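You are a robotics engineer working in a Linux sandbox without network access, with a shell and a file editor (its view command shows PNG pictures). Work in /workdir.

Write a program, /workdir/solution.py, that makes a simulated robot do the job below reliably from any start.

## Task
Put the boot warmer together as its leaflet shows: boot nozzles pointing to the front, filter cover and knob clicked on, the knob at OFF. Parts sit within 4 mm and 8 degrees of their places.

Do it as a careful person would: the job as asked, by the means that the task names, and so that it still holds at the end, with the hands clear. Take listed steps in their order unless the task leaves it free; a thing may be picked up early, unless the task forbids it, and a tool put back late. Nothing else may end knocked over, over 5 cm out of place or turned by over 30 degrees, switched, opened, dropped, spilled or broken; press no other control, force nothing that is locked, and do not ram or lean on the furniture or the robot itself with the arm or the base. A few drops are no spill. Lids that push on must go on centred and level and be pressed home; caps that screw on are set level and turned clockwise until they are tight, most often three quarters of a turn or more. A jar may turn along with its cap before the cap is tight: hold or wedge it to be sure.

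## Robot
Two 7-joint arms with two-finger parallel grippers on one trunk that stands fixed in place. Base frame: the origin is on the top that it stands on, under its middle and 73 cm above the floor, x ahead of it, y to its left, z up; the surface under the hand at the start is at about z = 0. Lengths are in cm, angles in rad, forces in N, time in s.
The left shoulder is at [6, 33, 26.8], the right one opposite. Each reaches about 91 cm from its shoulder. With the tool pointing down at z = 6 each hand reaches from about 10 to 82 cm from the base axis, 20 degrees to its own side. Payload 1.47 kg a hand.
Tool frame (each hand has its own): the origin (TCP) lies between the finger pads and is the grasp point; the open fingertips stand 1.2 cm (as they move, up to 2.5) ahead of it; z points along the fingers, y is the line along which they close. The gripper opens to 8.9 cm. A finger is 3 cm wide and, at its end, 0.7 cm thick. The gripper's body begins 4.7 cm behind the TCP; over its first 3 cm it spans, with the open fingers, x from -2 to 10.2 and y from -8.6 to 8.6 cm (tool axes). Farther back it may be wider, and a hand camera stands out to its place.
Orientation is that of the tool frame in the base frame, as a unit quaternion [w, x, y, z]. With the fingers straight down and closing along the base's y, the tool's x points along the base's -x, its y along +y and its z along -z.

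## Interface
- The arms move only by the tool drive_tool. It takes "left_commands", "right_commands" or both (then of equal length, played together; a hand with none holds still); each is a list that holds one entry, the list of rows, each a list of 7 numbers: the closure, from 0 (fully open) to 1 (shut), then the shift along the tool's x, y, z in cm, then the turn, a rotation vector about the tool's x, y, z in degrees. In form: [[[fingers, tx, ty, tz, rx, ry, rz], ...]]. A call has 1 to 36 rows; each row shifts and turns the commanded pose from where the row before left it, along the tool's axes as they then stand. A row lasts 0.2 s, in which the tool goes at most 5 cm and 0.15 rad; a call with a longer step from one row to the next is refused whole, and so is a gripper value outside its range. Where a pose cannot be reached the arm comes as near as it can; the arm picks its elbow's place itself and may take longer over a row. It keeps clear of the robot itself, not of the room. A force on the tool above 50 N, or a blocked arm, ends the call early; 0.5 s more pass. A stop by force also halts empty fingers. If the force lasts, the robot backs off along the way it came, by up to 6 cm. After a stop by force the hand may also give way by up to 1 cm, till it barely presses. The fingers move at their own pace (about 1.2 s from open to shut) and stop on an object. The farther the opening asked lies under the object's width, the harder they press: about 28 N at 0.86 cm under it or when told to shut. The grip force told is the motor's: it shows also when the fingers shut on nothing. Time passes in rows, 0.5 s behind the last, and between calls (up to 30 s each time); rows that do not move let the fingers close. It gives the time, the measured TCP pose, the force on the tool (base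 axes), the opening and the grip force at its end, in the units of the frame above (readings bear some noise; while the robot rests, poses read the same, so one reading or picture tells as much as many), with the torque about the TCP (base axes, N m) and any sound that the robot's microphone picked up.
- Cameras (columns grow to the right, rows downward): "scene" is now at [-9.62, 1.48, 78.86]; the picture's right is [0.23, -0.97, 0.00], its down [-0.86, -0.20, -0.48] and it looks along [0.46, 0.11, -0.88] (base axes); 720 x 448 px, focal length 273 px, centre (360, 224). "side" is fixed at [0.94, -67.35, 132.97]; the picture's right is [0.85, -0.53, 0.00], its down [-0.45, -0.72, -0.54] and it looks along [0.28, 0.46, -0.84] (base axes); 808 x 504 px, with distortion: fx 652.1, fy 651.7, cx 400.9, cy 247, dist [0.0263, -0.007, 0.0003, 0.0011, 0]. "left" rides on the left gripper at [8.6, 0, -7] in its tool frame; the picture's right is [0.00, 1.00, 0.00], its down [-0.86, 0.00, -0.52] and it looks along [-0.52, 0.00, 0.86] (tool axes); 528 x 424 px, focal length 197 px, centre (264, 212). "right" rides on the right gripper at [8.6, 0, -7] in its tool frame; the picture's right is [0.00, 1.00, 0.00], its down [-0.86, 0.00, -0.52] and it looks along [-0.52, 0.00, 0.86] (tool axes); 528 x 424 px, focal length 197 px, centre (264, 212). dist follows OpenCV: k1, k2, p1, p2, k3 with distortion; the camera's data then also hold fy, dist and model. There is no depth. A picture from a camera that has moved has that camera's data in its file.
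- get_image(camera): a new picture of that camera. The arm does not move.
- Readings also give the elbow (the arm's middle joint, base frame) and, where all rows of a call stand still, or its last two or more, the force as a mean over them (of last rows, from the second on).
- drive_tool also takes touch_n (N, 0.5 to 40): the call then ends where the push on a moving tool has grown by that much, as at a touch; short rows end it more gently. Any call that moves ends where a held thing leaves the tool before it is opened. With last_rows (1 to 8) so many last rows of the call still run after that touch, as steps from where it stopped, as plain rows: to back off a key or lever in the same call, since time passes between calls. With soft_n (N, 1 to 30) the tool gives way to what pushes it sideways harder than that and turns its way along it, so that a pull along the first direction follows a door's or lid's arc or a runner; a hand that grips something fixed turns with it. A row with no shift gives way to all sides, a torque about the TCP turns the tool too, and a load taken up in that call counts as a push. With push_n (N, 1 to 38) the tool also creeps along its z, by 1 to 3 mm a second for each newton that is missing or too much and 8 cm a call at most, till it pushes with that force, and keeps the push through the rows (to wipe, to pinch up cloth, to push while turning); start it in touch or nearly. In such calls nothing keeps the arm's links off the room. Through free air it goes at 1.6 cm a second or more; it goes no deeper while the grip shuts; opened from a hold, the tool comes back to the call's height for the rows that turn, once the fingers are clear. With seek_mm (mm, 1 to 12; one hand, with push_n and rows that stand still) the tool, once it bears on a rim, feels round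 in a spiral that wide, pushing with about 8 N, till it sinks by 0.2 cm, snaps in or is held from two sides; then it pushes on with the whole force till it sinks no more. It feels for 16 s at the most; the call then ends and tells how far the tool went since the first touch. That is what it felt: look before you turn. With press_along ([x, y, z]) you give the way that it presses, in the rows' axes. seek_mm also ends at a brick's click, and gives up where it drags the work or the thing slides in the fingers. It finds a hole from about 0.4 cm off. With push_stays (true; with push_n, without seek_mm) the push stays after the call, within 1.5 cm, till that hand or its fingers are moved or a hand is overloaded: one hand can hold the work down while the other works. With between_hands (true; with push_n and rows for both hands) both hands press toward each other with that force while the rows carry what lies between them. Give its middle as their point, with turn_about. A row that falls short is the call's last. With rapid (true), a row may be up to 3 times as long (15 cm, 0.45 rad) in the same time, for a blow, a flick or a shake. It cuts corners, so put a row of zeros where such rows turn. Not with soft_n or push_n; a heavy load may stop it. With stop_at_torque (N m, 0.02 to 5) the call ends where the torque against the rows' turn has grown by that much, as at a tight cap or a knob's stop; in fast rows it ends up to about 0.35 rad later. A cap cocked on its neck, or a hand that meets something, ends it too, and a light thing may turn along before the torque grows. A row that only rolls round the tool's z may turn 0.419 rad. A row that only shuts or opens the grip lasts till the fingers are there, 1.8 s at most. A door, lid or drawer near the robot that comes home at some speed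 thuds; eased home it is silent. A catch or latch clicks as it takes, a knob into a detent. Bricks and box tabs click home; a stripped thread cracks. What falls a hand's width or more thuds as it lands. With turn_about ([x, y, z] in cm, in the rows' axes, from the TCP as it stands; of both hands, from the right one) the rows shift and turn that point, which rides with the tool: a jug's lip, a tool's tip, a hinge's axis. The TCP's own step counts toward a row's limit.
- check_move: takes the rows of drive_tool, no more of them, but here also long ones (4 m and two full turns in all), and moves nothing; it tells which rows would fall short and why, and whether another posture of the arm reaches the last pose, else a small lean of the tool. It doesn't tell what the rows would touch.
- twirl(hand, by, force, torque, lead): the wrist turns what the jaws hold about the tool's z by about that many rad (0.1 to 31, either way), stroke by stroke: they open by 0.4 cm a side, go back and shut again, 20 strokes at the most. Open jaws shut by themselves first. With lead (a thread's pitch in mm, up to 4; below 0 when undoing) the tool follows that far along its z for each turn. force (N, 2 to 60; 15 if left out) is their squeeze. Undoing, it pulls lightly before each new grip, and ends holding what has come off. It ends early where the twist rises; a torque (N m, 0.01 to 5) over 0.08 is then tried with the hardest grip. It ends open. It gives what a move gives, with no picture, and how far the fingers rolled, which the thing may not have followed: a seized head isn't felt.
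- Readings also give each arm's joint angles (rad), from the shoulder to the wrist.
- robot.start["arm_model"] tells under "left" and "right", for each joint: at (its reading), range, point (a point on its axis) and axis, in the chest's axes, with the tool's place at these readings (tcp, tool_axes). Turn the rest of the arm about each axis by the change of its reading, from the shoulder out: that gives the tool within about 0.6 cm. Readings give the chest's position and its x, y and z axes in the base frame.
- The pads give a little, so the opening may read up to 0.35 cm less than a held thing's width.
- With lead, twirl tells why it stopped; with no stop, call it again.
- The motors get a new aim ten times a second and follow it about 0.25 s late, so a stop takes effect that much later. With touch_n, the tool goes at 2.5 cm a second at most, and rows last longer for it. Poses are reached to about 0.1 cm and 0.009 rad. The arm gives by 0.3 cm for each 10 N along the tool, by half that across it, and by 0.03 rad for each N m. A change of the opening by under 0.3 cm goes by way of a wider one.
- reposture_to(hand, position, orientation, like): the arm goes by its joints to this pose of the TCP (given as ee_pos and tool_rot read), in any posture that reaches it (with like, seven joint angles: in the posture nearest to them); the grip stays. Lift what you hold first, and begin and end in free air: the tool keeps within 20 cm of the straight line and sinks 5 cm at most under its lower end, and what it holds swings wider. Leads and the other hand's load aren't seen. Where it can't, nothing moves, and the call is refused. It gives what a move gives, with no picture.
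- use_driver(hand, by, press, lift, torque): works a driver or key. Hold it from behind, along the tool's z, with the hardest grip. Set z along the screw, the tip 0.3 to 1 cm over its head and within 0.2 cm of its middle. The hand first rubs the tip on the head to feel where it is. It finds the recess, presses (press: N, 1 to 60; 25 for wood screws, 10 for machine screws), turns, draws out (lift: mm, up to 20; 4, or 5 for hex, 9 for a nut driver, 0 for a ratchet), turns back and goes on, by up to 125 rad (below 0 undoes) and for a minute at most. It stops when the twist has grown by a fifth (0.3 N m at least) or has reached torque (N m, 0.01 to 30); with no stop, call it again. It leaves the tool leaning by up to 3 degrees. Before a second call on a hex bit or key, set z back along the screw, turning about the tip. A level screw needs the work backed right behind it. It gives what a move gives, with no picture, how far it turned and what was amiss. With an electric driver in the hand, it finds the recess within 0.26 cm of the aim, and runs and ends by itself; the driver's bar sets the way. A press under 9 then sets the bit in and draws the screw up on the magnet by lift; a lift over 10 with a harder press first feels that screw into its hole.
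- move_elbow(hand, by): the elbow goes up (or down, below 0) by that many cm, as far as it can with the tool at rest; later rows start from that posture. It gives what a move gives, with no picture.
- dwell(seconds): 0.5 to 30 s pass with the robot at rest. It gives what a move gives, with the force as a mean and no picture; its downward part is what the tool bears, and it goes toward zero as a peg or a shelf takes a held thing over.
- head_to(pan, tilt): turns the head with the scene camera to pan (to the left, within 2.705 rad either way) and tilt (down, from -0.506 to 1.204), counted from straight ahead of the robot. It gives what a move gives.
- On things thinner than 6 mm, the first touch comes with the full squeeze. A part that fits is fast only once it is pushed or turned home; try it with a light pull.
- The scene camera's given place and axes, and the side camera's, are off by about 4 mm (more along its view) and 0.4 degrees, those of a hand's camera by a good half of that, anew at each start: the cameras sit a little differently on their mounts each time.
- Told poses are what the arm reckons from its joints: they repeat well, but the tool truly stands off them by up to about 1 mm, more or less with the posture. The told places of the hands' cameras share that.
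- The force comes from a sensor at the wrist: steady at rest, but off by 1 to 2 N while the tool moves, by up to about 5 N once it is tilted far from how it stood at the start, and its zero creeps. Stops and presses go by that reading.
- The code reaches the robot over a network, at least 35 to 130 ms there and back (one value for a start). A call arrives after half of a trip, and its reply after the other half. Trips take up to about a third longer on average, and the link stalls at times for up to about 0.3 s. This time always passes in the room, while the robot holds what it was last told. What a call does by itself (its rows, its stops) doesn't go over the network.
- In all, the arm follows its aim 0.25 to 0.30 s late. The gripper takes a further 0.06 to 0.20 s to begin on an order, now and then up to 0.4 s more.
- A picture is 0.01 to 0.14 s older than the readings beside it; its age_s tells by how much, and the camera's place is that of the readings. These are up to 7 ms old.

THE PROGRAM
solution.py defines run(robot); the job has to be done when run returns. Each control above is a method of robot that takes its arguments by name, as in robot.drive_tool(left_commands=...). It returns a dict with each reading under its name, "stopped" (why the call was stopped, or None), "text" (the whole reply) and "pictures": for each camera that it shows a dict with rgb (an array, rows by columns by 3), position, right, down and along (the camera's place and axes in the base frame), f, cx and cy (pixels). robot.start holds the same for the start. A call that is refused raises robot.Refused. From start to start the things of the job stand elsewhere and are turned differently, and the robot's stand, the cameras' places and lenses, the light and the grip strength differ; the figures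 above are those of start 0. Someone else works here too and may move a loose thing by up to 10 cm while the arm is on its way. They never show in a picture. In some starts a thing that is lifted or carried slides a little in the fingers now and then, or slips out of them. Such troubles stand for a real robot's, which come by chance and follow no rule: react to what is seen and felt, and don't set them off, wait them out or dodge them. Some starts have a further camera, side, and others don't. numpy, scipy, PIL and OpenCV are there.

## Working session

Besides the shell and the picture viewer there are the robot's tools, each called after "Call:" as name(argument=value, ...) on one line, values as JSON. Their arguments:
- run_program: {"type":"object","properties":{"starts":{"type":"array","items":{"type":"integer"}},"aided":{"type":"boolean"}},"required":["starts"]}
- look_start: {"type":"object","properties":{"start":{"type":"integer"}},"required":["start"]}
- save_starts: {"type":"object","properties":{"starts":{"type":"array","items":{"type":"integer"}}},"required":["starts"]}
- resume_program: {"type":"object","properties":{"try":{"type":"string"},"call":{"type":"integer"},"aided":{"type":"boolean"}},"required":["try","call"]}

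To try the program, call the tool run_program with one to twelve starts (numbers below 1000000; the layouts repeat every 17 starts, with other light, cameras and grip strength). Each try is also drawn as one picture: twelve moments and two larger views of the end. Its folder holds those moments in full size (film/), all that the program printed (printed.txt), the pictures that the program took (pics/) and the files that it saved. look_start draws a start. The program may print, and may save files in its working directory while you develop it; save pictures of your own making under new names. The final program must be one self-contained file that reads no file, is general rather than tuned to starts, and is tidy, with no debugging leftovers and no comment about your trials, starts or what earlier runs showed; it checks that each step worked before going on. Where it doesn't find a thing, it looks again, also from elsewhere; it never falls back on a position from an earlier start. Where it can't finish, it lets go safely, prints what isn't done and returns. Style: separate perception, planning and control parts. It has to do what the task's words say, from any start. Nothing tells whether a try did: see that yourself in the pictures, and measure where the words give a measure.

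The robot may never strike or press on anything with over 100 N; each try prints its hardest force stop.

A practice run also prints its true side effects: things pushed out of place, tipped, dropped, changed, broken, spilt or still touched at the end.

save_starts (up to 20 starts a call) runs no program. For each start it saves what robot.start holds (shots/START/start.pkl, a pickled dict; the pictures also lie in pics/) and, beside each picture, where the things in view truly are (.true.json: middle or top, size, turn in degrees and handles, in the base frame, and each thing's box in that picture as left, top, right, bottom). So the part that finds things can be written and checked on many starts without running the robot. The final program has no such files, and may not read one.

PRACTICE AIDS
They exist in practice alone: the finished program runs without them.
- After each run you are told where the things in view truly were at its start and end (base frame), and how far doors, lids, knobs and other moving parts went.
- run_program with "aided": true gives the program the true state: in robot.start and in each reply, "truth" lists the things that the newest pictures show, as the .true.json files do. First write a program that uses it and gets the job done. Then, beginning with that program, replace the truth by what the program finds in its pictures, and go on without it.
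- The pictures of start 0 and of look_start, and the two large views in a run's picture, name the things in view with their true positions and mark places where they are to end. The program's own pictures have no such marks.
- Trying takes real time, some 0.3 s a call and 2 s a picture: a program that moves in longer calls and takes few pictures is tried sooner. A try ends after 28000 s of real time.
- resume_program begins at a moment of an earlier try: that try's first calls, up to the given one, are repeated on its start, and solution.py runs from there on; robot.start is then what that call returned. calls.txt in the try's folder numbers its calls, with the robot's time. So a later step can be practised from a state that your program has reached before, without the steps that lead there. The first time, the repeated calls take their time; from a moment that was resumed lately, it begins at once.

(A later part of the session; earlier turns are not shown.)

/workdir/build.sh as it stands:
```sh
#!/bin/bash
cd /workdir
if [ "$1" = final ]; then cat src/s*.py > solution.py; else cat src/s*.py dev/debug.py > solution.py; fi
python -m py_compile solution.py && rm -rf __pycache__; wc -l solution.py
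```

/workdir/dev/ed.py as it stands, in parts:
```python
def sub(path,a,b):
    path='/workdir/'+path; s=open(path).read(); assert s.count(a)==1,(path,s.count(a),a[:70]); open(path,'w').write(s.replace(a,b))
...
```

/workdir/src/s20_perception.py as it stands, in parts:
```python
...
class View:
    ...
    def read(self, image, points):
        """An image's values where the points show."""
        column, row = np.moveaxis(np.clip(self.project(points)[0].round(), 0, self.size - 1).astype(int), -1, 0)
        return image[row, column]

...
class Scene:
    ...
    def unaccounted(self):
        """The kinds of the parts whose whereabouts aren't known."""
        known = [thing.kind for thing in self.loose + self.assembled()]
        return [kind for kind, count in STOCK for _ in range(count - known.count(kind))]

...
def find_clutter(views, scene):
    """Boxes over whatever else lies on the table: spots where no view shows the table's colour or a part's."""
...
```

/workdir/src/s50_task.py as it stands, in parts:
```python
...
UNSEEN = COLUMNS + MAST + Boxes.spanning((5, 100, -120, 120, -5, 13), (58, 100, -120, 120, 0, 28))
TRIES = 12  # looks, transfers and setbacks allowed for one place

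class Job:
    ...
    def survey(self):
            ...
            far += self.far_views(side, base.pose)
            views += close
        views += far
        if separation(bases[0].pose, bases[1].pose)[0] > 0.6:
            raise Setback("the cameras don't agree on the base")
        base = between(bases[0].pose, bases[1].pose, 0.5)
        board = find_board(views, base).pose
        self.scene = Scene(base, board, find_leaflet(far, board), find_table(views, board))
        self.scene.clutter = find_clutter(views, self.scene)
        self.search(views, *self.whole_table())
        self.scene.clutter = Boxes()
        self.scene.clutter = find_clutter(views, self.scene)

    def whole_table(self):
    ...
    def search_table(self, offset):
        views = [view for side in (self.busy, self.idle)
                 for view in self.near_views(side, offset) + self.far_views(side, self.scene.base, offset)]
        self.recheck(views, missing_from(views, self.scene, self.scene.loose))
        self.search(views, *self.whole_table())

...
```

```bash
cd /workdir; python - <<'EOF'
exec(open('dev/ed.py').read())
sub(T,'TRIES = 12 ','TRIES = 20 ')
sub(T,'''        self.scene.clutter = find_clutter(views, self.scene)

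    def whole_table''','''        self.scene.clutter = find_clutter(views, self.scene)
        if self.scene.unaccounted():
            self.search_table(6)

    def whole_table''')
EOF
cat src/s00_geometry.py src/s15_arm.py
```

```text
"""Puts the boot warmer together in the order of its leaflet.

The file has five parts: geometry and models, perception, planning, control, and the job itself.
Lengths are in cm and forces in N. A pose is a 4 x 4 matrix in the robot's base frame.
"""
import contextlib
import itertools
from collections import Counter
from dataclasses import dataclass, field, replace
from functools import cache, cached_property

import cv2
import numpy as np
from scipy import ndimage
from scipy.linalg import block_diag
from scipy.spatial import ConvexHull
from scipy.spatial.transform import Rotation

# ======================================================================================
# Geometry
# ======================================================================================

X, Y, Z = np.eye(3)
HANDS = ("left", "right")


def other_side(side):
    return "right" if side == "left" else "left"


def pose(rotation=None, position=(0, 0, 0)):
    T = np.eye(4)
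    if rotation is not None:
        T[:3, :3] = rotation
    T[:3, 3] = position
    return T


def shift(x=0.0, y=0.0, z=0.0):
    return pose(None, (x, y, z))


def turn(axis, degrees):
    return pose(Rotation.from_rotvec(np.asarray(axis, float) * np.radians(degrees)).as_matrix())


def inverse(T):
    return pose(T[:3, :3].T, -T[:3, :3].T @ T[:3, 3])


def apply(T, points):
    return np.asarray(points, float) @ T[:3, :3].T + T[:3, 3]


def unit(v):
    return v / (np.linalg.norm(v, axis=-1, keepdims=True) + 1e-12)


def heading(direction):
    return np.degrees(np.arctan2(direction[1], direction[0]))


def rotation_vector(R):
    return Rotation.from_matrix(R).as_rotvec()


def nudge(T, twist, pivot):
    """T moved by twist[:3] and turned by the rotation vector twist[3:] about the pivot."""
    R = Rotation.from_rotvec(twist[3:]).as_matrix()
    return pose(R, pivot + twist[:3] - R @ pivot) @ T


def twist_between(A, B, point=(0, 0, 0)):
    """The twist that takes pose A to pose B, measured at a point that rides with them."""
    return np.r_[apply(B, point) - apply(A, point), rotation_vector(B[:3, :3] @ A[:3, :3].T)]


def separation(A, B, point=(0, 0, 0)):
    """How far two poses lie apart, in cm and degrees."""
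    twist = twist_between(A, B, point)
    return np.linalg.norm(twist[:3]), np.degrees(np.linalg.norm(twist[3:]))


def between(A, B, share):
    return nudge(A, share * twist_between(A, B), A[:3, 3])


def aligned(T, direction, target, pivot):
    """T turned about a point of its own by the least angle that lays one of its directions on the target."""
    now = T[:3, :3] @ direction
    axis = np.cross(now, target)
    angle = np.arctan2(np.linalg.norm(axis), now @ target)
    return nudge(T, np.r_[0, 0, 0, unit(axis) * angle], apply(T, pivot))


DOWN = turn(Y, 180)


class Boxes:
    """Oriented boxes, for tests of distance and of the line of sight."""

    def __init__(self, poses=(), halves=()):
        self.poses = np.array(poses, float).reshape(-1, 4, 4)
        self.halves = np.array(halves, float).reshape(-1, 3)

    @classmethod
    def spanning(cls, *spans):
        """Boxes along the axes, each given as (x0, x1, y0, y1, z0, z1)."""
        spans = np.array(spans, float).reshape(-1, 3, 2)
        return cls([pose(None, s.mean(1)) for s in spans], np.abs(spans[:, :, 1] - spans[:, :, 0]) / 2)

    def __add__(self, other):
        return Boxes(np.concatenate([self.poses, other.poses]), np.concatenate([self.halves, other.halves]))

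    def __len__(self):
        return len(self.halves)

    def __getitem__(self, which):
        return Boxes(self.poses[which], self.halves[which])

    def at(self, T):
        return Boxes(T @ self.poses, self.halves)

    def grown(self, by):
        return Boxes(self.poses, np.maximum(self.halves + by, 0.01))

    def _local(self, points):
        return (points[None] - self.poses[:, None, :3, 3]) @ self.poses[:, :3, :3]

    def distances(self, points):
        """Signed distances, boxes by points."""
        over = np.abs(self._local(points)) - self.halves[:, None]
        outside = np.maximum(over, 0)
        return np.sqrt(np.einsum("bpk,bpk->bp", outside, outside)) + np.minimum(over.max(2), 0)

    def distance(self, points):
        """The signed distance from each point to the nearest box."""
        return self.distances(points).min(0) if len(self) else np.full(len(points), np.inf)

    def near(self, point, radius):
        return self[self.distances(np.asarray(point, float)[None])[:, 0] < radius]

    def hide(self, eye, points):
        """Which points are hidden from the eye."""
        return self.depth(eye, points - eye) < 1

    def depth(self, eye, rays):
        """After how many of its own lengths each ray from the eye meets a box."""
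        depth = np.full(len(rays), np.inf)
        if not len(rays):
            return depth
        directions = unit(rays)
        offsets = self.poses[:, :3, 3] - eye
        spread = np.linalg.norm(self.halves, axis=1) / np.linalg.norm(offsets, axis=1)
        widest = np.where(spread < 1, np.sqrt(np.maximum(1 - spread ** 2, 0)), -1)
        box, ray = np.nonzero(unit(offsets) @ directions.T >= widest[:, None])
        origins = np.einsum("bk,bkj->bj", -offsets, self.poses[:, :3, :3])[box]
        local = np.einsum("pk,pkj->pj", rays[ray], self.poses[box, :3, :3]) + 1e-12
        a, b = (-self.halves[box] - origins) / local, (self.halves[box] - origins) / local
        enter, leave = np.minimum(a, b).max(1), np.maximum(a, b).min(1)
        hit = (enter < leave) & (enter > 0)
        np.minimum.at(depth, ray[hit], enter[hit])
        return depth

    def corners(self):
        signs = np.array(list(itertools.product((-1, 1), repeat=3)))
        return (signs * self.halves[:, None]) @ self.poses[:, :3, :3].transpose(0, 2, 1) + self.poses[:, None, :3, 3]

    def surface(self, spacing):
        """Points spread over the faces."""
        points = []
        for T, half in zip(self.poses, self.halves):
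            ticks = [np.linspace(-1, 1, int(np.ceil(2 * h / spacing)) + 1) for h in half]
            grid = np.stack(np.meshgrid(*ticks), -1).reshape(-1, 3)
            points.append(apply(T, grid[np.abs(grid).max(1) > 0.999] * half))
        return np.concatenate(points)

    def gaps(self, frames, others, limit):
        """How far these boxes, carried to each frame, stay from each of the others, up to a limit."""
        gaps = np.full((len(frames), len(others)), float(limit))
        if not len(self) or not gaps.size:
            return gaps
        poses = frames[:, None] @ self.poses
        rough = others.distances(poses[..., :3, 3].reshape(-1, 3)).reshape(len(others), len(frames), len(self))
        k, n, m = np.nonzero(rough - np.linalg.norm(self.halves, axis=1) < limit)
        A, B = poses[n, m], others.poses[k]
        R = A[:, :3, :3].transpose(0, 2, 1) @ B[:, :3, :3]
        offset = (B[:, None, :3, 3] - A[:, None, :3, 3]) @ A[:, :3, :3]
        theirs = R.transpose(0, 2, 1)
        across = np.cross(np.eye(3)[None, :, None], theirs[:, None]).reshape(-1, 9, 3) + 1e-6 * X
        axes = np.concatenate([np.broadcast_to(np.eye(3), R.shape), theirs, unit(across)], 1)
        apart = (np.abs((axes * offset).sum(2)) - (np.abs(axes) * self.halves[m, None]).sum(2)
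                 - (np.abs(axes @ R) * others.halves[k, None]).sum(2))
        np.minimum.at(gaps, (n, k), apart.max(1))
        return gaps

    def clearance(self, frames, others, limit=4.0):
        """How far these boxes, carried to each frame, stay from the nearest of the others."""
        chunks = np.array_split(frames, len(frames) // 100 + 1)
        return np.concatenate([self.gaps(chunk, others, limit).min(1, initial=limit) for chunk in chunks])


class Shape:
    """A skin over a stack of rounded rectangles, with dark patches on it.

    A ring is (z, half length in x, half length in y, corner radius, offset in x). The rings listed in
    creases show as lines from inside the outline too. A patch is (middle, half side u, half side v),
    and faces along u x v.
    """

    def __init__(self, rings, creases=(), patches=(), steps=3):
        loops = [self._ring(steps, *ring) for ring in rings]
        n = len(loops[0])
        self.vertices = np.concatenate(loops + [[loops[0].mean(0), loops[-1].mean(0)]])
        last, faces = n * (len(loops) - 1), []
        for i in range(n):
            j = (i + 1) % n
            faces += [(last + n, j, i), (last + n + 1, last + i, last + j)]
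            for k in range(0, last, n):
                faces += [(k + i, k + j, k + n + j), (k + i, k + n + j, k + n + i)]
        self.faces = np.array(faces)
        a, b, c = self.vertices[self.faces].transpose(1, 0, 2)
        self.normals = unit(np.cross(b - a, c - a))
        sides = {}
        for f, face in enumerate(faces):
            for i, j in zip(face, face[1:] + face[:1]):
                sides.setdefault((min(i, j), max(i, j)), [0, 0])[i > j] = f
        edges, pairs = np.array(list(sides)), np.array(list(sides.values()))
        ends, normals = self.vertices[edges], self.normals[pairs]
        bend = np.einsum("ij,ij->i", np.cross(normals[:, 0], normals[:, 1]), unit(ends[:, 1] - ends[:, 0]))
        is_crease = (edges[:, 0] // n == edges[:, 1] // n) & np.isin(edges[:, 0] // n, creases)
        shown = (bend > 1e-3) | is_crease
        self.edges, self.edge_normals, self.is_crease = ends[shown], normals[shown], is_crease[shown]
        outlines = [np.array(m) + np.array([[-1, -1], [1, -1], [1, 1], [-1, 1]]) @ np.array([u, v], float)
                    for m, u, v in patches]
        self.marks = np.array([(o[i], o[(i + 1) % 4]) for o in outlines for i in range(4)]).reshape(-1, 2, 3)
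        self.mark_normals = np.array([unit(np.cross(u, v)) for _, u, v in patches for _ in range(4)]).reshape(-1, 3)
        self.middle = (self.vertices.min(0) + self.vertices.max(0)) / 2

    def hides(self, eye, points):
        """Which of its own points the shape hides from the eye."""
        corners = self.vertices[self.faces] - eye
        front = np.einsum("ij,ij->i", self.normals, corners[:, 0]) < 0
        corners, normals, rays = corners[front], self.normals[front], points - eye
        covered = rays @ normals.T - np.einsum("ij,ij->i", normals, corners[:, 0]) < -0.03
        for k in range(3):
            covered &= rays @ np.cross(corners[:, k], corners[:, k - 1]).T > 0
        return covered.any(1)

    @staticmethod
    def _ring(steps, z, a, b, r, offset=0.0):
        angles = np.radians(np.linspace(0, 90, steps))
        points = []
        for k, (sx, sy) in enumerate(((1, 1), (-1, 1), (-1, -1), (1, -1))):
            for t in angles + k * np.pi / 2:
                points.append((offset + sx * (a - r + 1e-3) + r * np.cos(t), sy * (b - r + 1e-3) + r * np.sin(t), z))
        return np.array(points)



class Arm:
    """The kinematics of one arm, worked out for many postures at a time."""

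    LEVER = 30.0  # cm that weigh as much as one radian

    def __init__(self, model, chest):
        self.zero = np.array(model["at"], float)
        self.low, self.high = np.array(model["range"], float).T
        self.points = apply(chest, model["point"])
        self.axes = unit(np.array(model["axis"]) @ chest[:3, :3].T)
        self.tool = chest @ pose(Rotation.from_matrix(np.array(model["tool_axes"]).T).as_matrix(), model["tcp"])
        self.shoulder = self.points[1]
        _, shoulder, crook, elbow, wrist, _, flange = self.points
        back = self.axes[4] * np.sign(self.axes[4] @ (elbow - wrist))
        self.housing = Boxes([shift(*shoulder) @ turn(Z, a) for a in range(0, 180, 30)], [(9.6, 2.6, 6.5)] * 6)
        balls = [(1, (shoulder + crook) / 2 + 3 * self.axes[1], 8.0), (2, crook, 7.0), (2, elbow, 9.0),
                 (3, wrist + 27 * back, 7.0), (3, wrist + 18 * back, 6.5), (4, wrist + 9 * back, 7.5), (4, wrist, 7.5),
                 (5, flange - 9 * self.tool[:3, 2], 5.5), (5, flange - 3 * self.tool[:3, 2], 4.8)]
        self.ball_links, self.ball_centres, self.ball_radii = (np.array(column) for column in zip(*balls))

    def _motions(self, q):
        """How each link has moved from the model's posture."""
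        R = Rotation.from_rotvec(((q - self.zero)[..., None] * self.axes).reshape(-1, 3)).as_matrix()
        M = np.tile(np.eye(4), (len(q), 7, 1, 1))
        M[..., :3, :3] = R.reshape(-1, 7, 3, 3)
        M[..., :3, 3] = self.points - np.einsum("njab,jb->nja", M[..., :3, :3], self.points)
        for j in range(1, 7):
            M[:, j] = M[:, j - 1] @ M[:, j]
        return M

    def tools(self, q):
        return self._motions(np.atleast_2d(q))[:, 6] @ self.tool

    def balls(self, q):
        """The centres of the balls that wrap the links."""
        M = self._motions(np.atleast_2d(q))[:, self.ball_links]
        return np.einsum("njab,jb->nja", M[..., :3, :3], self.ball_centres) + M[..., :3, 3]

    def boxes(self, q):
        """Boxes over the links, from the wrist back, and over the shoulder's housing."""
        cubes = Boxes([shift(*c) for c in self.balls(q)[0]], np.repeat(0.85 * self.ball_radii[:, None], 3, 1))
        return cubes[::-1] + self.housing

    def _jacobians(self, q):
        M = self._motions(q)
        tools = M[:, 6] @ self.tool
        axes = np.einsum("njab,jb->nja", M[..., :3, :3], self.axes)
        levers = tools[:, None, :3, 3] - np.einsum("njab,jb->nja", M[..., :3, :3], self.points) - M[..., :3, 3]
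        return tools, np.concatenate([np.cross(axes, levers) / self.LEVER, axes], 2).transpose(0, 2, 1)

    def follow(self, targets, seeds):
        """The postures next to the seeds that reach the targets, and which of them do. The third joint rests."""
        q = np.array(np.broadcast_to(seeds, (len(targets), 7)))
        miss = np.ones(len(q))
        for _ in range(40):
            busy = np.nonzero(miss > 3e-4)[0]
            if not len(busy):
                break
            tools, J = self._jacobians(q[busy])
            J[:, :, 2] = 0
            error = np.c_[(targets[busy, :3, 3] - tools[:, :3, 3]) / self.LEVER,
                          rotation_vector(targets[busy, :3, :3] @ tools[:, :3, :3].transpose(0, 2, 1))]
            miss[busy] = np.linalg.norm(error, axis=1)
            JT = J.transpose(0, 2, 1)
            step = (JT @ np.linalg.solve(J @ JT + 1e-3 * np.eye(6), error[..., None]))[..., 0]
            q[busy] += step * np.minimum(1, 0.6 / (np.abs(step).max(1, keepdims=True) + 1e-9))
        return q, (miss < 2e-3) & self._within(q)

    def _within(self, q):
        return ((q > self.low + 0.08) & (q < self.high - 0.08)).all(1)

    def solve(self, targets):
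        """The easiest elbow-up posture for each target, and its strain: infinite where there is none."""
        best, least = np.zeros((len(targets), 7)), np.full(len(targets), np.inf)
        wrists = targets[:, :3, 3] - 25 * targets[:, :3, 2] - self.shoulder
        for roll in (0.0, 1.3, -1.3):
            todo = np.nonzero(least > 0.6)[0]
            if not len(todo):
                break
            seeds = np.tile([0, 0, 0, 1.3, roll, 1.3, 0], (len(todo), 1))
            seeds[:, 0] = self.axes[0, 2] * np.arctan2(wrists[todo, 1], wrists[todo, 0])
            turned = self.tools(seeds)[:, :3, :3].transpose(0, 2, 1) @ targets[todo, :3, :3]
            seeds[:, 6] = (self.axes[6] @ self.tool[:3, 2]
                           * np.arctan2(turned[:, 1, 0] - turned[:, 0, 1], turned[:, 0, 0] + turned[:, 1, 1]))
            q, _ = self.follow(targets[todo], seeds)
            q[:, 4::2] = (q[:, 4::2] + np.pi) % (2 * np.pi) - np.pi
            q, reached = self.follow(targets[todo], np.clip(q, self.low, self.high))
            strain = np.where(reached, self.strain(q), np.inf)
            better = strain < least[todo]
            best[todo[better]], least[todo[better]] = q[better], strain[better]
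        return best, least

    def strain(self, q):
        """Grows near the joints' stops, near singular postures and with a twisted forearm."""
        room = np.minimum(q - self.low, self.high - q)
        agility = np.linalg.svd(self._jacobians(q)[1], compute_uv=False)[:, -1]
        return ((np.maximum(1 - room / 0.5, 0) ** 2).sum(1) * 2 + np.maximum(1 - agility / 0.25, 0) ** 2 * 4
                + 0.12 * q[:, 4] ** 2 + 0.02 * q[:, 6] ** 2)
```

```bash
cd /workdir; cat src/s10_models.py
```

```text
# ======================================================================================
# Models: the parts, the base, the things around them, and the hand
# ======================================================================================

PLUG = 2.2  # length of every square plug
BASE_TOP = 7.0
BOARD_TOP = 1.2


@dataclass(eq=False)
class Kind:
    """A kind of part. Its frame has the origin at the foot, and the base's axes once it is fitted.

    The first of its boxes is its body. A grip is (closing axis, width, drawback, points of the part that may lie
    between the pads, the best first).
    """
    name: str
    colour: str
    shape: Shape
    boxes: Boxes
    symmetries: list
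    grips: list
    mass_centre: tuple
    skin: np.ndarray = field(init=False)
    rests: list = field(init=False)
    lookalikes: list = field(init=False)

    def __post_init__(self):
        self.skin = self.boxes.grown(-0.15).surface(0.9)
        self.rests = self._resting_poses()
        self.lookalikes = self._lookalikes()

    @property
    def long_axis(self):
        return np.eye(3)[np.ptp(self.shape.vertices, axis=0).argmax()]

    def nearest_twin(self, T, reference):
        """Of the poses that look like T, the one turned least from the reference."""
        return max((T @ S for S in self.symmetries), key=lambda twin: np.sum(twin[:3, :3] * reference[:3, :3]))

    def _resting_poses(self):
        """The poses in which the part can lie on level ground, its middle over the origin."""
        vertices, rests = self.shape.vertices, []
        hull = ConvexHull(vertices)
        planes = hull.equations[np.unique(hull.equations.round(2), axis=0, return_index=True)[1]]
        for plane in sorted(planes, key=lambda p: p[2]):
            down = plane[:3]
            T = turn(X, 180) if down[2] > 0.999 else aligned(pose(), down, -Z, (0, 0, 0))
            foot = apply(T, vertices[vertices @ down + plane[3] > -0.06])[:, :2]
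            margin = -(ConvexHull(foot, qhull_options="QJ").equations @ [*apply(T, self.mass_centre)[:2], 1]).max()
            known = any((R @ S)[2, :3] @ -down > 0.95 for R in rests for S in self.symmetries)
            if margin > 0.15 and not known:
                x, y, _ = apply(T, self.shape.middle)
                rests.append(shift(-x, -y, -apply(T, vertices)[:, 2].min()) @ T)
        return rests

    def _lookalikes(self):
        """The other ways round in which the body fills much the same room: end for end, or rolled."""
        body, turns = self.boxes.poses[0], [pose()]
        for flip, roll in itertools.product((0, 180), (0, 90, 180, 270)):
            R = turn(np.roll(self.long_axis, 1), flip) @ turn(self.long_axis, roll)
            if not any(np.allclose((known @ S)[:3, :3], R[:3, :3]) for known in turns for S in self.symmetries):
                turns.append(R)
        return [body @ R @ inverse(body) for R in turns[1:]]


def row_of(count, pitch, along, middle, u, v):
    return [(np.array(middle) + along * pitch * (i - (count - 1) / 2), u, v) for i in range(count)]


def plug_rings(half):
    return [(0, half - 0.08, half - 0.08, 0.12), (0.15, half, half, 0.12), (PLUG, half, half, 0.12)]


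def spins(count):
    return [turn(Z, 360 * k / count) for k in range(count)]


def tube(name, colour, half, plug, length):
    wall, mouth, floor = half - 0.03, plug + 0.14, plug + 0.04
    shape = Shape(plug_rings(plug) + [(PLUG, wall, wall, 0.4), (length, wall, wall, 0.4),
                                      (length, mouth, mouth, 0.05), (length - PLUG - 0.2, floor, floor, 0.05)],
                  creases=(3, 4, 5, 6))
    points = [(0, 0, length - depth) for depth in (2.4, 1.5, 3.6, 4.8, 6.0, 7.0)]
    return Kind(name, colour, shape,
                Boxes.spanning((-half, half, -half, half, PLUG, length), (-plug, plug, -plug, plug, 0, PLUG)),
                spins(4), [(X, 2 * half, 0, points), (Y, 2 * half, 0, points)], (0, 0, length / 2))


BOOT_TUBE = tube("boot tube", "grey", 2.1, 1.69, 10.8)
GLOVE_TUBE = tube("glove tube", "teal", 1.5, 1.1, 9.6)
PADDLE = Kind(
    "glove paddle", "teal",
    Shape(plug_rings(1.1) + [(PLUG, 1.5, 1.5, 0.3), (2.75, 1.5, 1.5, 0.3), (4.8, 0.9, 2.6, 0.85),
                             (8.0, 0.9, 2.6, 0.85), (9.0, 0.8, 2.1, 0.75), (9.5, 0.52, 1.07, 0.45)],
          creases=(3,), steps=4,
          patches=[p for s in (1, -1) for p in row_of(4, 0.8, Z, (s * 0.91, 0, 6.4), (0, s * 1.4, 0), (0, 0, 0.16))]),
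    Boxes.spanning((-0.9, 0.9, -2.6, 2.6, 4.2, 8.7), (-0.8, 0.8, -1.8, 1.8, 8.7, 9.5),
                   (-1.4, 1.4, -1.7, 1.7, PLUG, 4.2), (-1.1, 1.1, -1.1, 1.1, 0, PLUG)),
    spins(2),
    [(X, 1.8, 0, [(0, 0, 6.6), (0, 0, 7.6)]), (Y, 5.2, 1, [(0, 0, 6.4), (0, 0, 7.2), (0, 0, 5.6)]),
     (X, 2.2, 3, [(0, 0, 0.6)]), (Y, 2.2, 3, [(0, 0, 0.6)])],
    (0, 0, 4.9))
NOZZLE = Kind(
    "boot nozzle", "orange",
    Shape(plug_rings(1.69) + [(PLUG, 2.1, 2.1, 0.3), (3.46, 2.1, 2.1, 0.3), (4.6, 4.46, 2.3, 2.2, -1.6),
                              (5.72, 4.7, 2.3, 2.25, -1.95), (6.52, 4.44, 2.06, 2.0, -1.78),
                              (7.0, 3.3, 1.22, 1.1, -1.83)],
          creases=(3,), steps=5, patches=row_of(5, 1.1, X, (-1.84, 0, 7.01), (0.2, 0, 0), (0, 0.7, 0))),
    Boxes.spanning((-6.6, 2.8, -1.5, 1.5, 4.4, 6.7), (-5.2, 2.0, -2.3, 2.3, 4.1, 7.0),
                   (-2.1, 2.1, -2.1, 2.1, PLUG, 4.1), (-1.7, 1.7, -1.7, 1.7, 0, PLUG)),
    spins(1),
    [(Y, 4.6, 0, [(-0.5, 0, 4.7), (-0.5, 0, 5.4), (-1.8, 0, 5.2), (-3.0, 0, 5.2)]), (Z, 7.0, 2, [(-0.3, 0, 3.5)])],
    (-1.0, 0, 4.1))
FILTER = Kind(
    "air filter", "white",
    Shape([(0, 0.7, 3.3, 0.07), (5, 0.7, 3.3, 0.07)], creases=(0, 1),
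          patches=[p for s in (1, -1) for p in row_of(7, 0.8, Y, (s * 0.71, 0, 2.5), (0, s * 0.28, 0), (0, 0, 1.9))]),
    Boxes.spanning((-0.7, 0.7, -3.3, 3.3, 0, 5)),
    spins(2) + [shift(z=5) @ turn(axis, 180) for axis in (X, Y)],
    [(X, 1.4, 0, [(0, y, z) for y in (0, 1.5, -1.5) for z in (4.65, 0.35)] + [(0, y, 2.5) for y in (2.3, -2.3)]),
     (Y, 6.6, 1, [(0, 0, z) for z in (4.4, 0.6, 3.5, 1.5, 2.5)]), (Z, 5.0, 1, [(0, y, 2.5) for y in (0, 2, -2)])],
    (0, 0, 2.5))
COVER = Kind(
    "filter cover", "orange",
    Shape([(1.9, 1.12, 3.8, 0.02), (0, 1.12, 3.8, 0.02), (0, 1.5, 4.1, 0.28), (2.0, 1.5, 4.1, 0.28),
           (2.2, 1.3, 3.9, 0.15)],
          creases=(1, 2), patches=row_of(7, 0.9, Y, (0, 0, 2.21), (0.8, 0, 0), (0, 0.2, 0))),
    Boxes.spanning((-1.5, 1.5, -4.1, 4.1, 0, 2.2)),
    spins(2),
    [(X, 3.0, 0, [(0, y, 1.2) for y in (0, 1.5, -1.5, 3, -3)]), (Y, 8.2, 2, [(0, 0, 1.2)]),
     (Z, 2.2, 1, [(0, y, 1.1) for y in (0, 3, -3)])],
    (0, 0, 1.3))
KNOB = Kind(
    "timer knob", "white",
    Shape([(z, r, r, r) for z, r in ((1.2, 0.4), (0, 0.4), (0, 1.7), (0.4, 1.7), (0.42, 1.44), (1.9, 1.44))],
          creases=(1, 4, 5), steps=5),
    Boxes([turn(Z, a) @ shift(z=0.95) for a in (0, 45, 90, 135)], [(1.45, 0.6, 0.95)] * 4),
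    spins(24),
    [(turn(Z, a)[:3, 0], 3.1, 0, [(0, 0, 1.05)]) for a in range(0, 180, 15)],
    (0, 0, 0.9))
TROUGH = Kind(
    "drip trough", "grey",
    Shape([(0, 2.17, 8.97, 0.4), (2.4, 2.2, 9.0, 0.4), (2.4, 1.93, 8.73, 0.2), (0.3, 1.9, 8.7, 0.2)],
          creases=(1, 2, 3)),
    Boxes.spanning((-2.2, 2.2, -9, 9, 0, 2.4)),
    spins(2),
    [(X, 4.4, 0, [(0, y, z) for y in (0, 2, -2, 4, -4, 6.5, -6.5) for z in (1.85, 1.2)]),
     (Z, 2.4, 1, [(0, y, 1.2) for y in (0, 4, -4)])],
    (0, 0, 1.0))
STOCK = [(NOZZLE, 2), (COVER, 1), (PADDLE, 2), (GLOVE_TUBE, 2), (FILTER, 1), (KNOB, 1), (TROUGH, 1), (BOOT_TUBE, 4)]

# The base's frame lies under its middle: x toward its back, y to the left as seen from its front.
BOOT_SOCKETS = [(6.6, 5.2), (6.6, -5.2)]
GLOVE_SOCKETS = [(1.0, 12.2), (1.0, -12.2)]
FILTER_SLOT, KNOB_PIN, TROUGH_RECESS = (-0.5, 4.2), (-0.5, -5.2), (-6.8, 0.0)
BASE = Shape([(0, 10, 15, 1.2), (BASE_TOP, 10, 15, 1.2)], creases=(1,), steps=4,
             patches=[((*at, BASE_TOP), (a, 0, 0), (0, b, 0)) for at, a, b in
                      [(s, 1.74, 1.74) for s in BOOT_SOCKETS] + [(s, 1.14, 1.14) for s in GLOVE_SOCKETS]
                      + [(TROUGH_RECESS, 2.29, 9.09)]])
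BASE_BOXES = Boxes.spanning((-10, 10, -15, 15, 0, BASE_TOP))
BASE_FITTINGS = Boxes.spanning((-1.6, 0.6, 0.5, 7.9, 7, 7.4), (-0.9, -0.1, -5.6, -4.8, 7, 8.1))


@dataclass(eq=False)
class Place:
    """Where a part ends, in the base's frame.

    It slides the last stretch down into or over what holds it. Below the height rim, no rim can stop it any more.
    """
    name: str
    kind: Kind
    pose: np.ndarray
    slide: float = PLUG
    rim: float = 1.2
    below: "Place" = None
    clicks: bool = False

    @property
    def turns(self):
        """The ways round in which the part is right: the knob has its pointer to show OFF."""
        return [pose()] if self.kind is KNOB else self.kind.symmetries

    def nearest_turn(self, T, reference):
        return T if self.kind is KNOB else self.kind.nearest_twin(T, reference)


def plugged_into_base(name, kind, sockets):
    return [Place(f"{side} {name}", kind, shift(*at, BASE_TOP - PLUG)) for side, at in zip(HANDS, sockets)]


def plugged_into_tubes(name, kind, tubes):
    return [Place(f"{side} {name}", kind, tube.pose @ shift(z=tube.kind.shape.vertices[:, 2].max() - PLUG), below=tube)
            for side, tube in zip(HANDS, tubes)]


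LOWER_TUBES = plugged_into_base("lower boot tube", BOOT_TUBE, BOOT_SOCKETS)
UPPER_TUBES = plugged_into_tubes("upper boot tube", BOOT_TUBE, LOWER_TUBES)
GLOVE_TUBES = plugged_into_base("glove tube", GLOVE_TUBE, GLOVE_SOCKETS)
PLACES = [  # in the leaflet's order
    Place("air filter", FILTER, shift(*FILTER_SLOT, BASE_TOP - 3.45), slide=3.85, rim=2.1),
    Place("filter cover", COVER, shift(*FILTER_SLOT, BASE_TOP), slide=1.55, rim=0.3, clicks=True),
    Place("knob", KNOB, shift(*KNOB_PIN, BASE_TOP), slide=1.1, rim=0.4, clicks=True),
    Place("drip trough", TROUGH, shift(*TROUGH_RECESS, BASE_TOP - 1.0), slide=1.0, rim=0.4),
    *LOWER_TUBES,
    *UPPER_TUBES,
    *plugged_into_tubes("boot nozzle", NOZZLE, UPPER_TUBES),
    *GLOVE_TUBES,
    *plugged_into_tubes("glove paddle", PADDLE, GLOVE_TUBES),
]

BOARD = Shape([(0, 16.5, 44, 0.05), (BOARD_TOP, 16.5, 44, 0.05)])
BOARD_BOXES = Boxes.spanning((-16.5, 16.5, -44, 44, 0, BOARD_TOP))
CRADLES = Boxes([shift(x, side * y, 2.0) for side in (1, -1) for x, y in ((1.1, 22.5), (1.1, 30.5), (2.1, 39.0))],
                [(half, half, 0.8) for _ in range(2) for half in (1.7, 1.7, 2.3)])

# The leaflet is a panel that leans back on a stand. Its frame lies under the panel's lower edge.
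LEAFLET_PANEL = shift(z=0.6) @ turn(Y, 30)
LEAFLET = Shape([(0, 0.1, 21, 0.02), (30, 0.1, 21, 0.02)], creases=(1,))
LEAFLET_BOXES = (Boxes.spanning((-0.1, 0.5, -21, 21, 0, 30)).at(LEAFLET_PANEL)
                 + Boxes.spanning((0, 19.3, -21, 21, 0, 0.6), (6, 19.3, -19, 19, 0, 9), (12, 19.3, -19, 19, 9, 20)))

# The robot's own fixed parts: the columns of the arms and the camera mast between them.
COLUMNS = Boxes([shift(6, y, z) @ turn(Z, a) for y in (33, -33) for z in (13, 0.6) for a in (0, 45, 90, 135)],
                [half for _ in range(2) for half in [(4.9, 2.1, 13)] * 4 + [(6.3, 2.6, 0.6)] * 4])
MAST = (Boxes.spanning((-5, 5, -5, 5, 0, 6), (-12, 6, -4, 4, 6, 13))
        + Boxes.spanning((-2, 2, -2, 2, 0, 75)).at(shift(z=12) @ turn(Y, -14)))

OPEN_GAP = 8.89
CAMERA_MOUNT = pose(Rotation.from_matrix(np.array([[0, 1, 0], [-0.8557, 0, -0.5175], [-0.5175, 0, 0.8557]]).T)
                    .as_matrix(), (8.6, 0, -7))


def fingertip(gap):
    """How far the fingertips stand ahead of the TCP; the fingers swing on links 5.5 cm long."""
    return np.sqrt(5.5 ** 2 - (gap / 2 - 0.9) ** 2) - 3.0


def finger_boxes(gap):
    tip, g = fingertip(gap), gap / 2
    steps = [(1.6, 0.75, 0.7, 0), (1.6, 1.25, 3.6, 0.7), (1.5, 2.4, 5.0, 3.6), (1.5, 3.7, 7.0, 5.0)]
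    return Boxes.spanning(*[(-half, half, s * g, s * (g + thick), tip - a, tip - b)
                            for s in (1, -1) for half, thick, a, b in steps])


def palm_boxes(gap):
    wide = max(gap / 2 + 3.9, 5.0)
    return (Boxes.spanning((-1.5, 1.5, -wide, wide, -9.5, -4.7), (-2.1, 2.1, -5.4, 5.4, -7.7, -4.7),
                           (-3.2, 3.2, -5, 5, -11, -7.7), (-3.9, 3.9, -4.3, 4.3, -15, -11))
            + Boxes.spanning((-1.5, 1.5, -1.5, 1.5, -3.3, -0.1)).at(CAMERA_MOUNT)
            + Boxes.spanning((-0.6, 0.6, -0.6, 0.6, 0, 9)).at(shift(9, 0, -9) @ turn(Y, -135)))


def hand_boxes(gap):
    return finger_boxes(gap) + palm_boxes(gap)
```

```bash
cd /workdir; awk 'length>120' src/*.py; ./build.sh final; rm -rf /tmp/src_025; cp -r src /tmp/src_025; python -m pyflakes solution.py 2>&1 | head; grep -n "truth\|pickle\|open(" solution.py
```

```text
2639 solution.py
python3.13: No module named pyflakes
```

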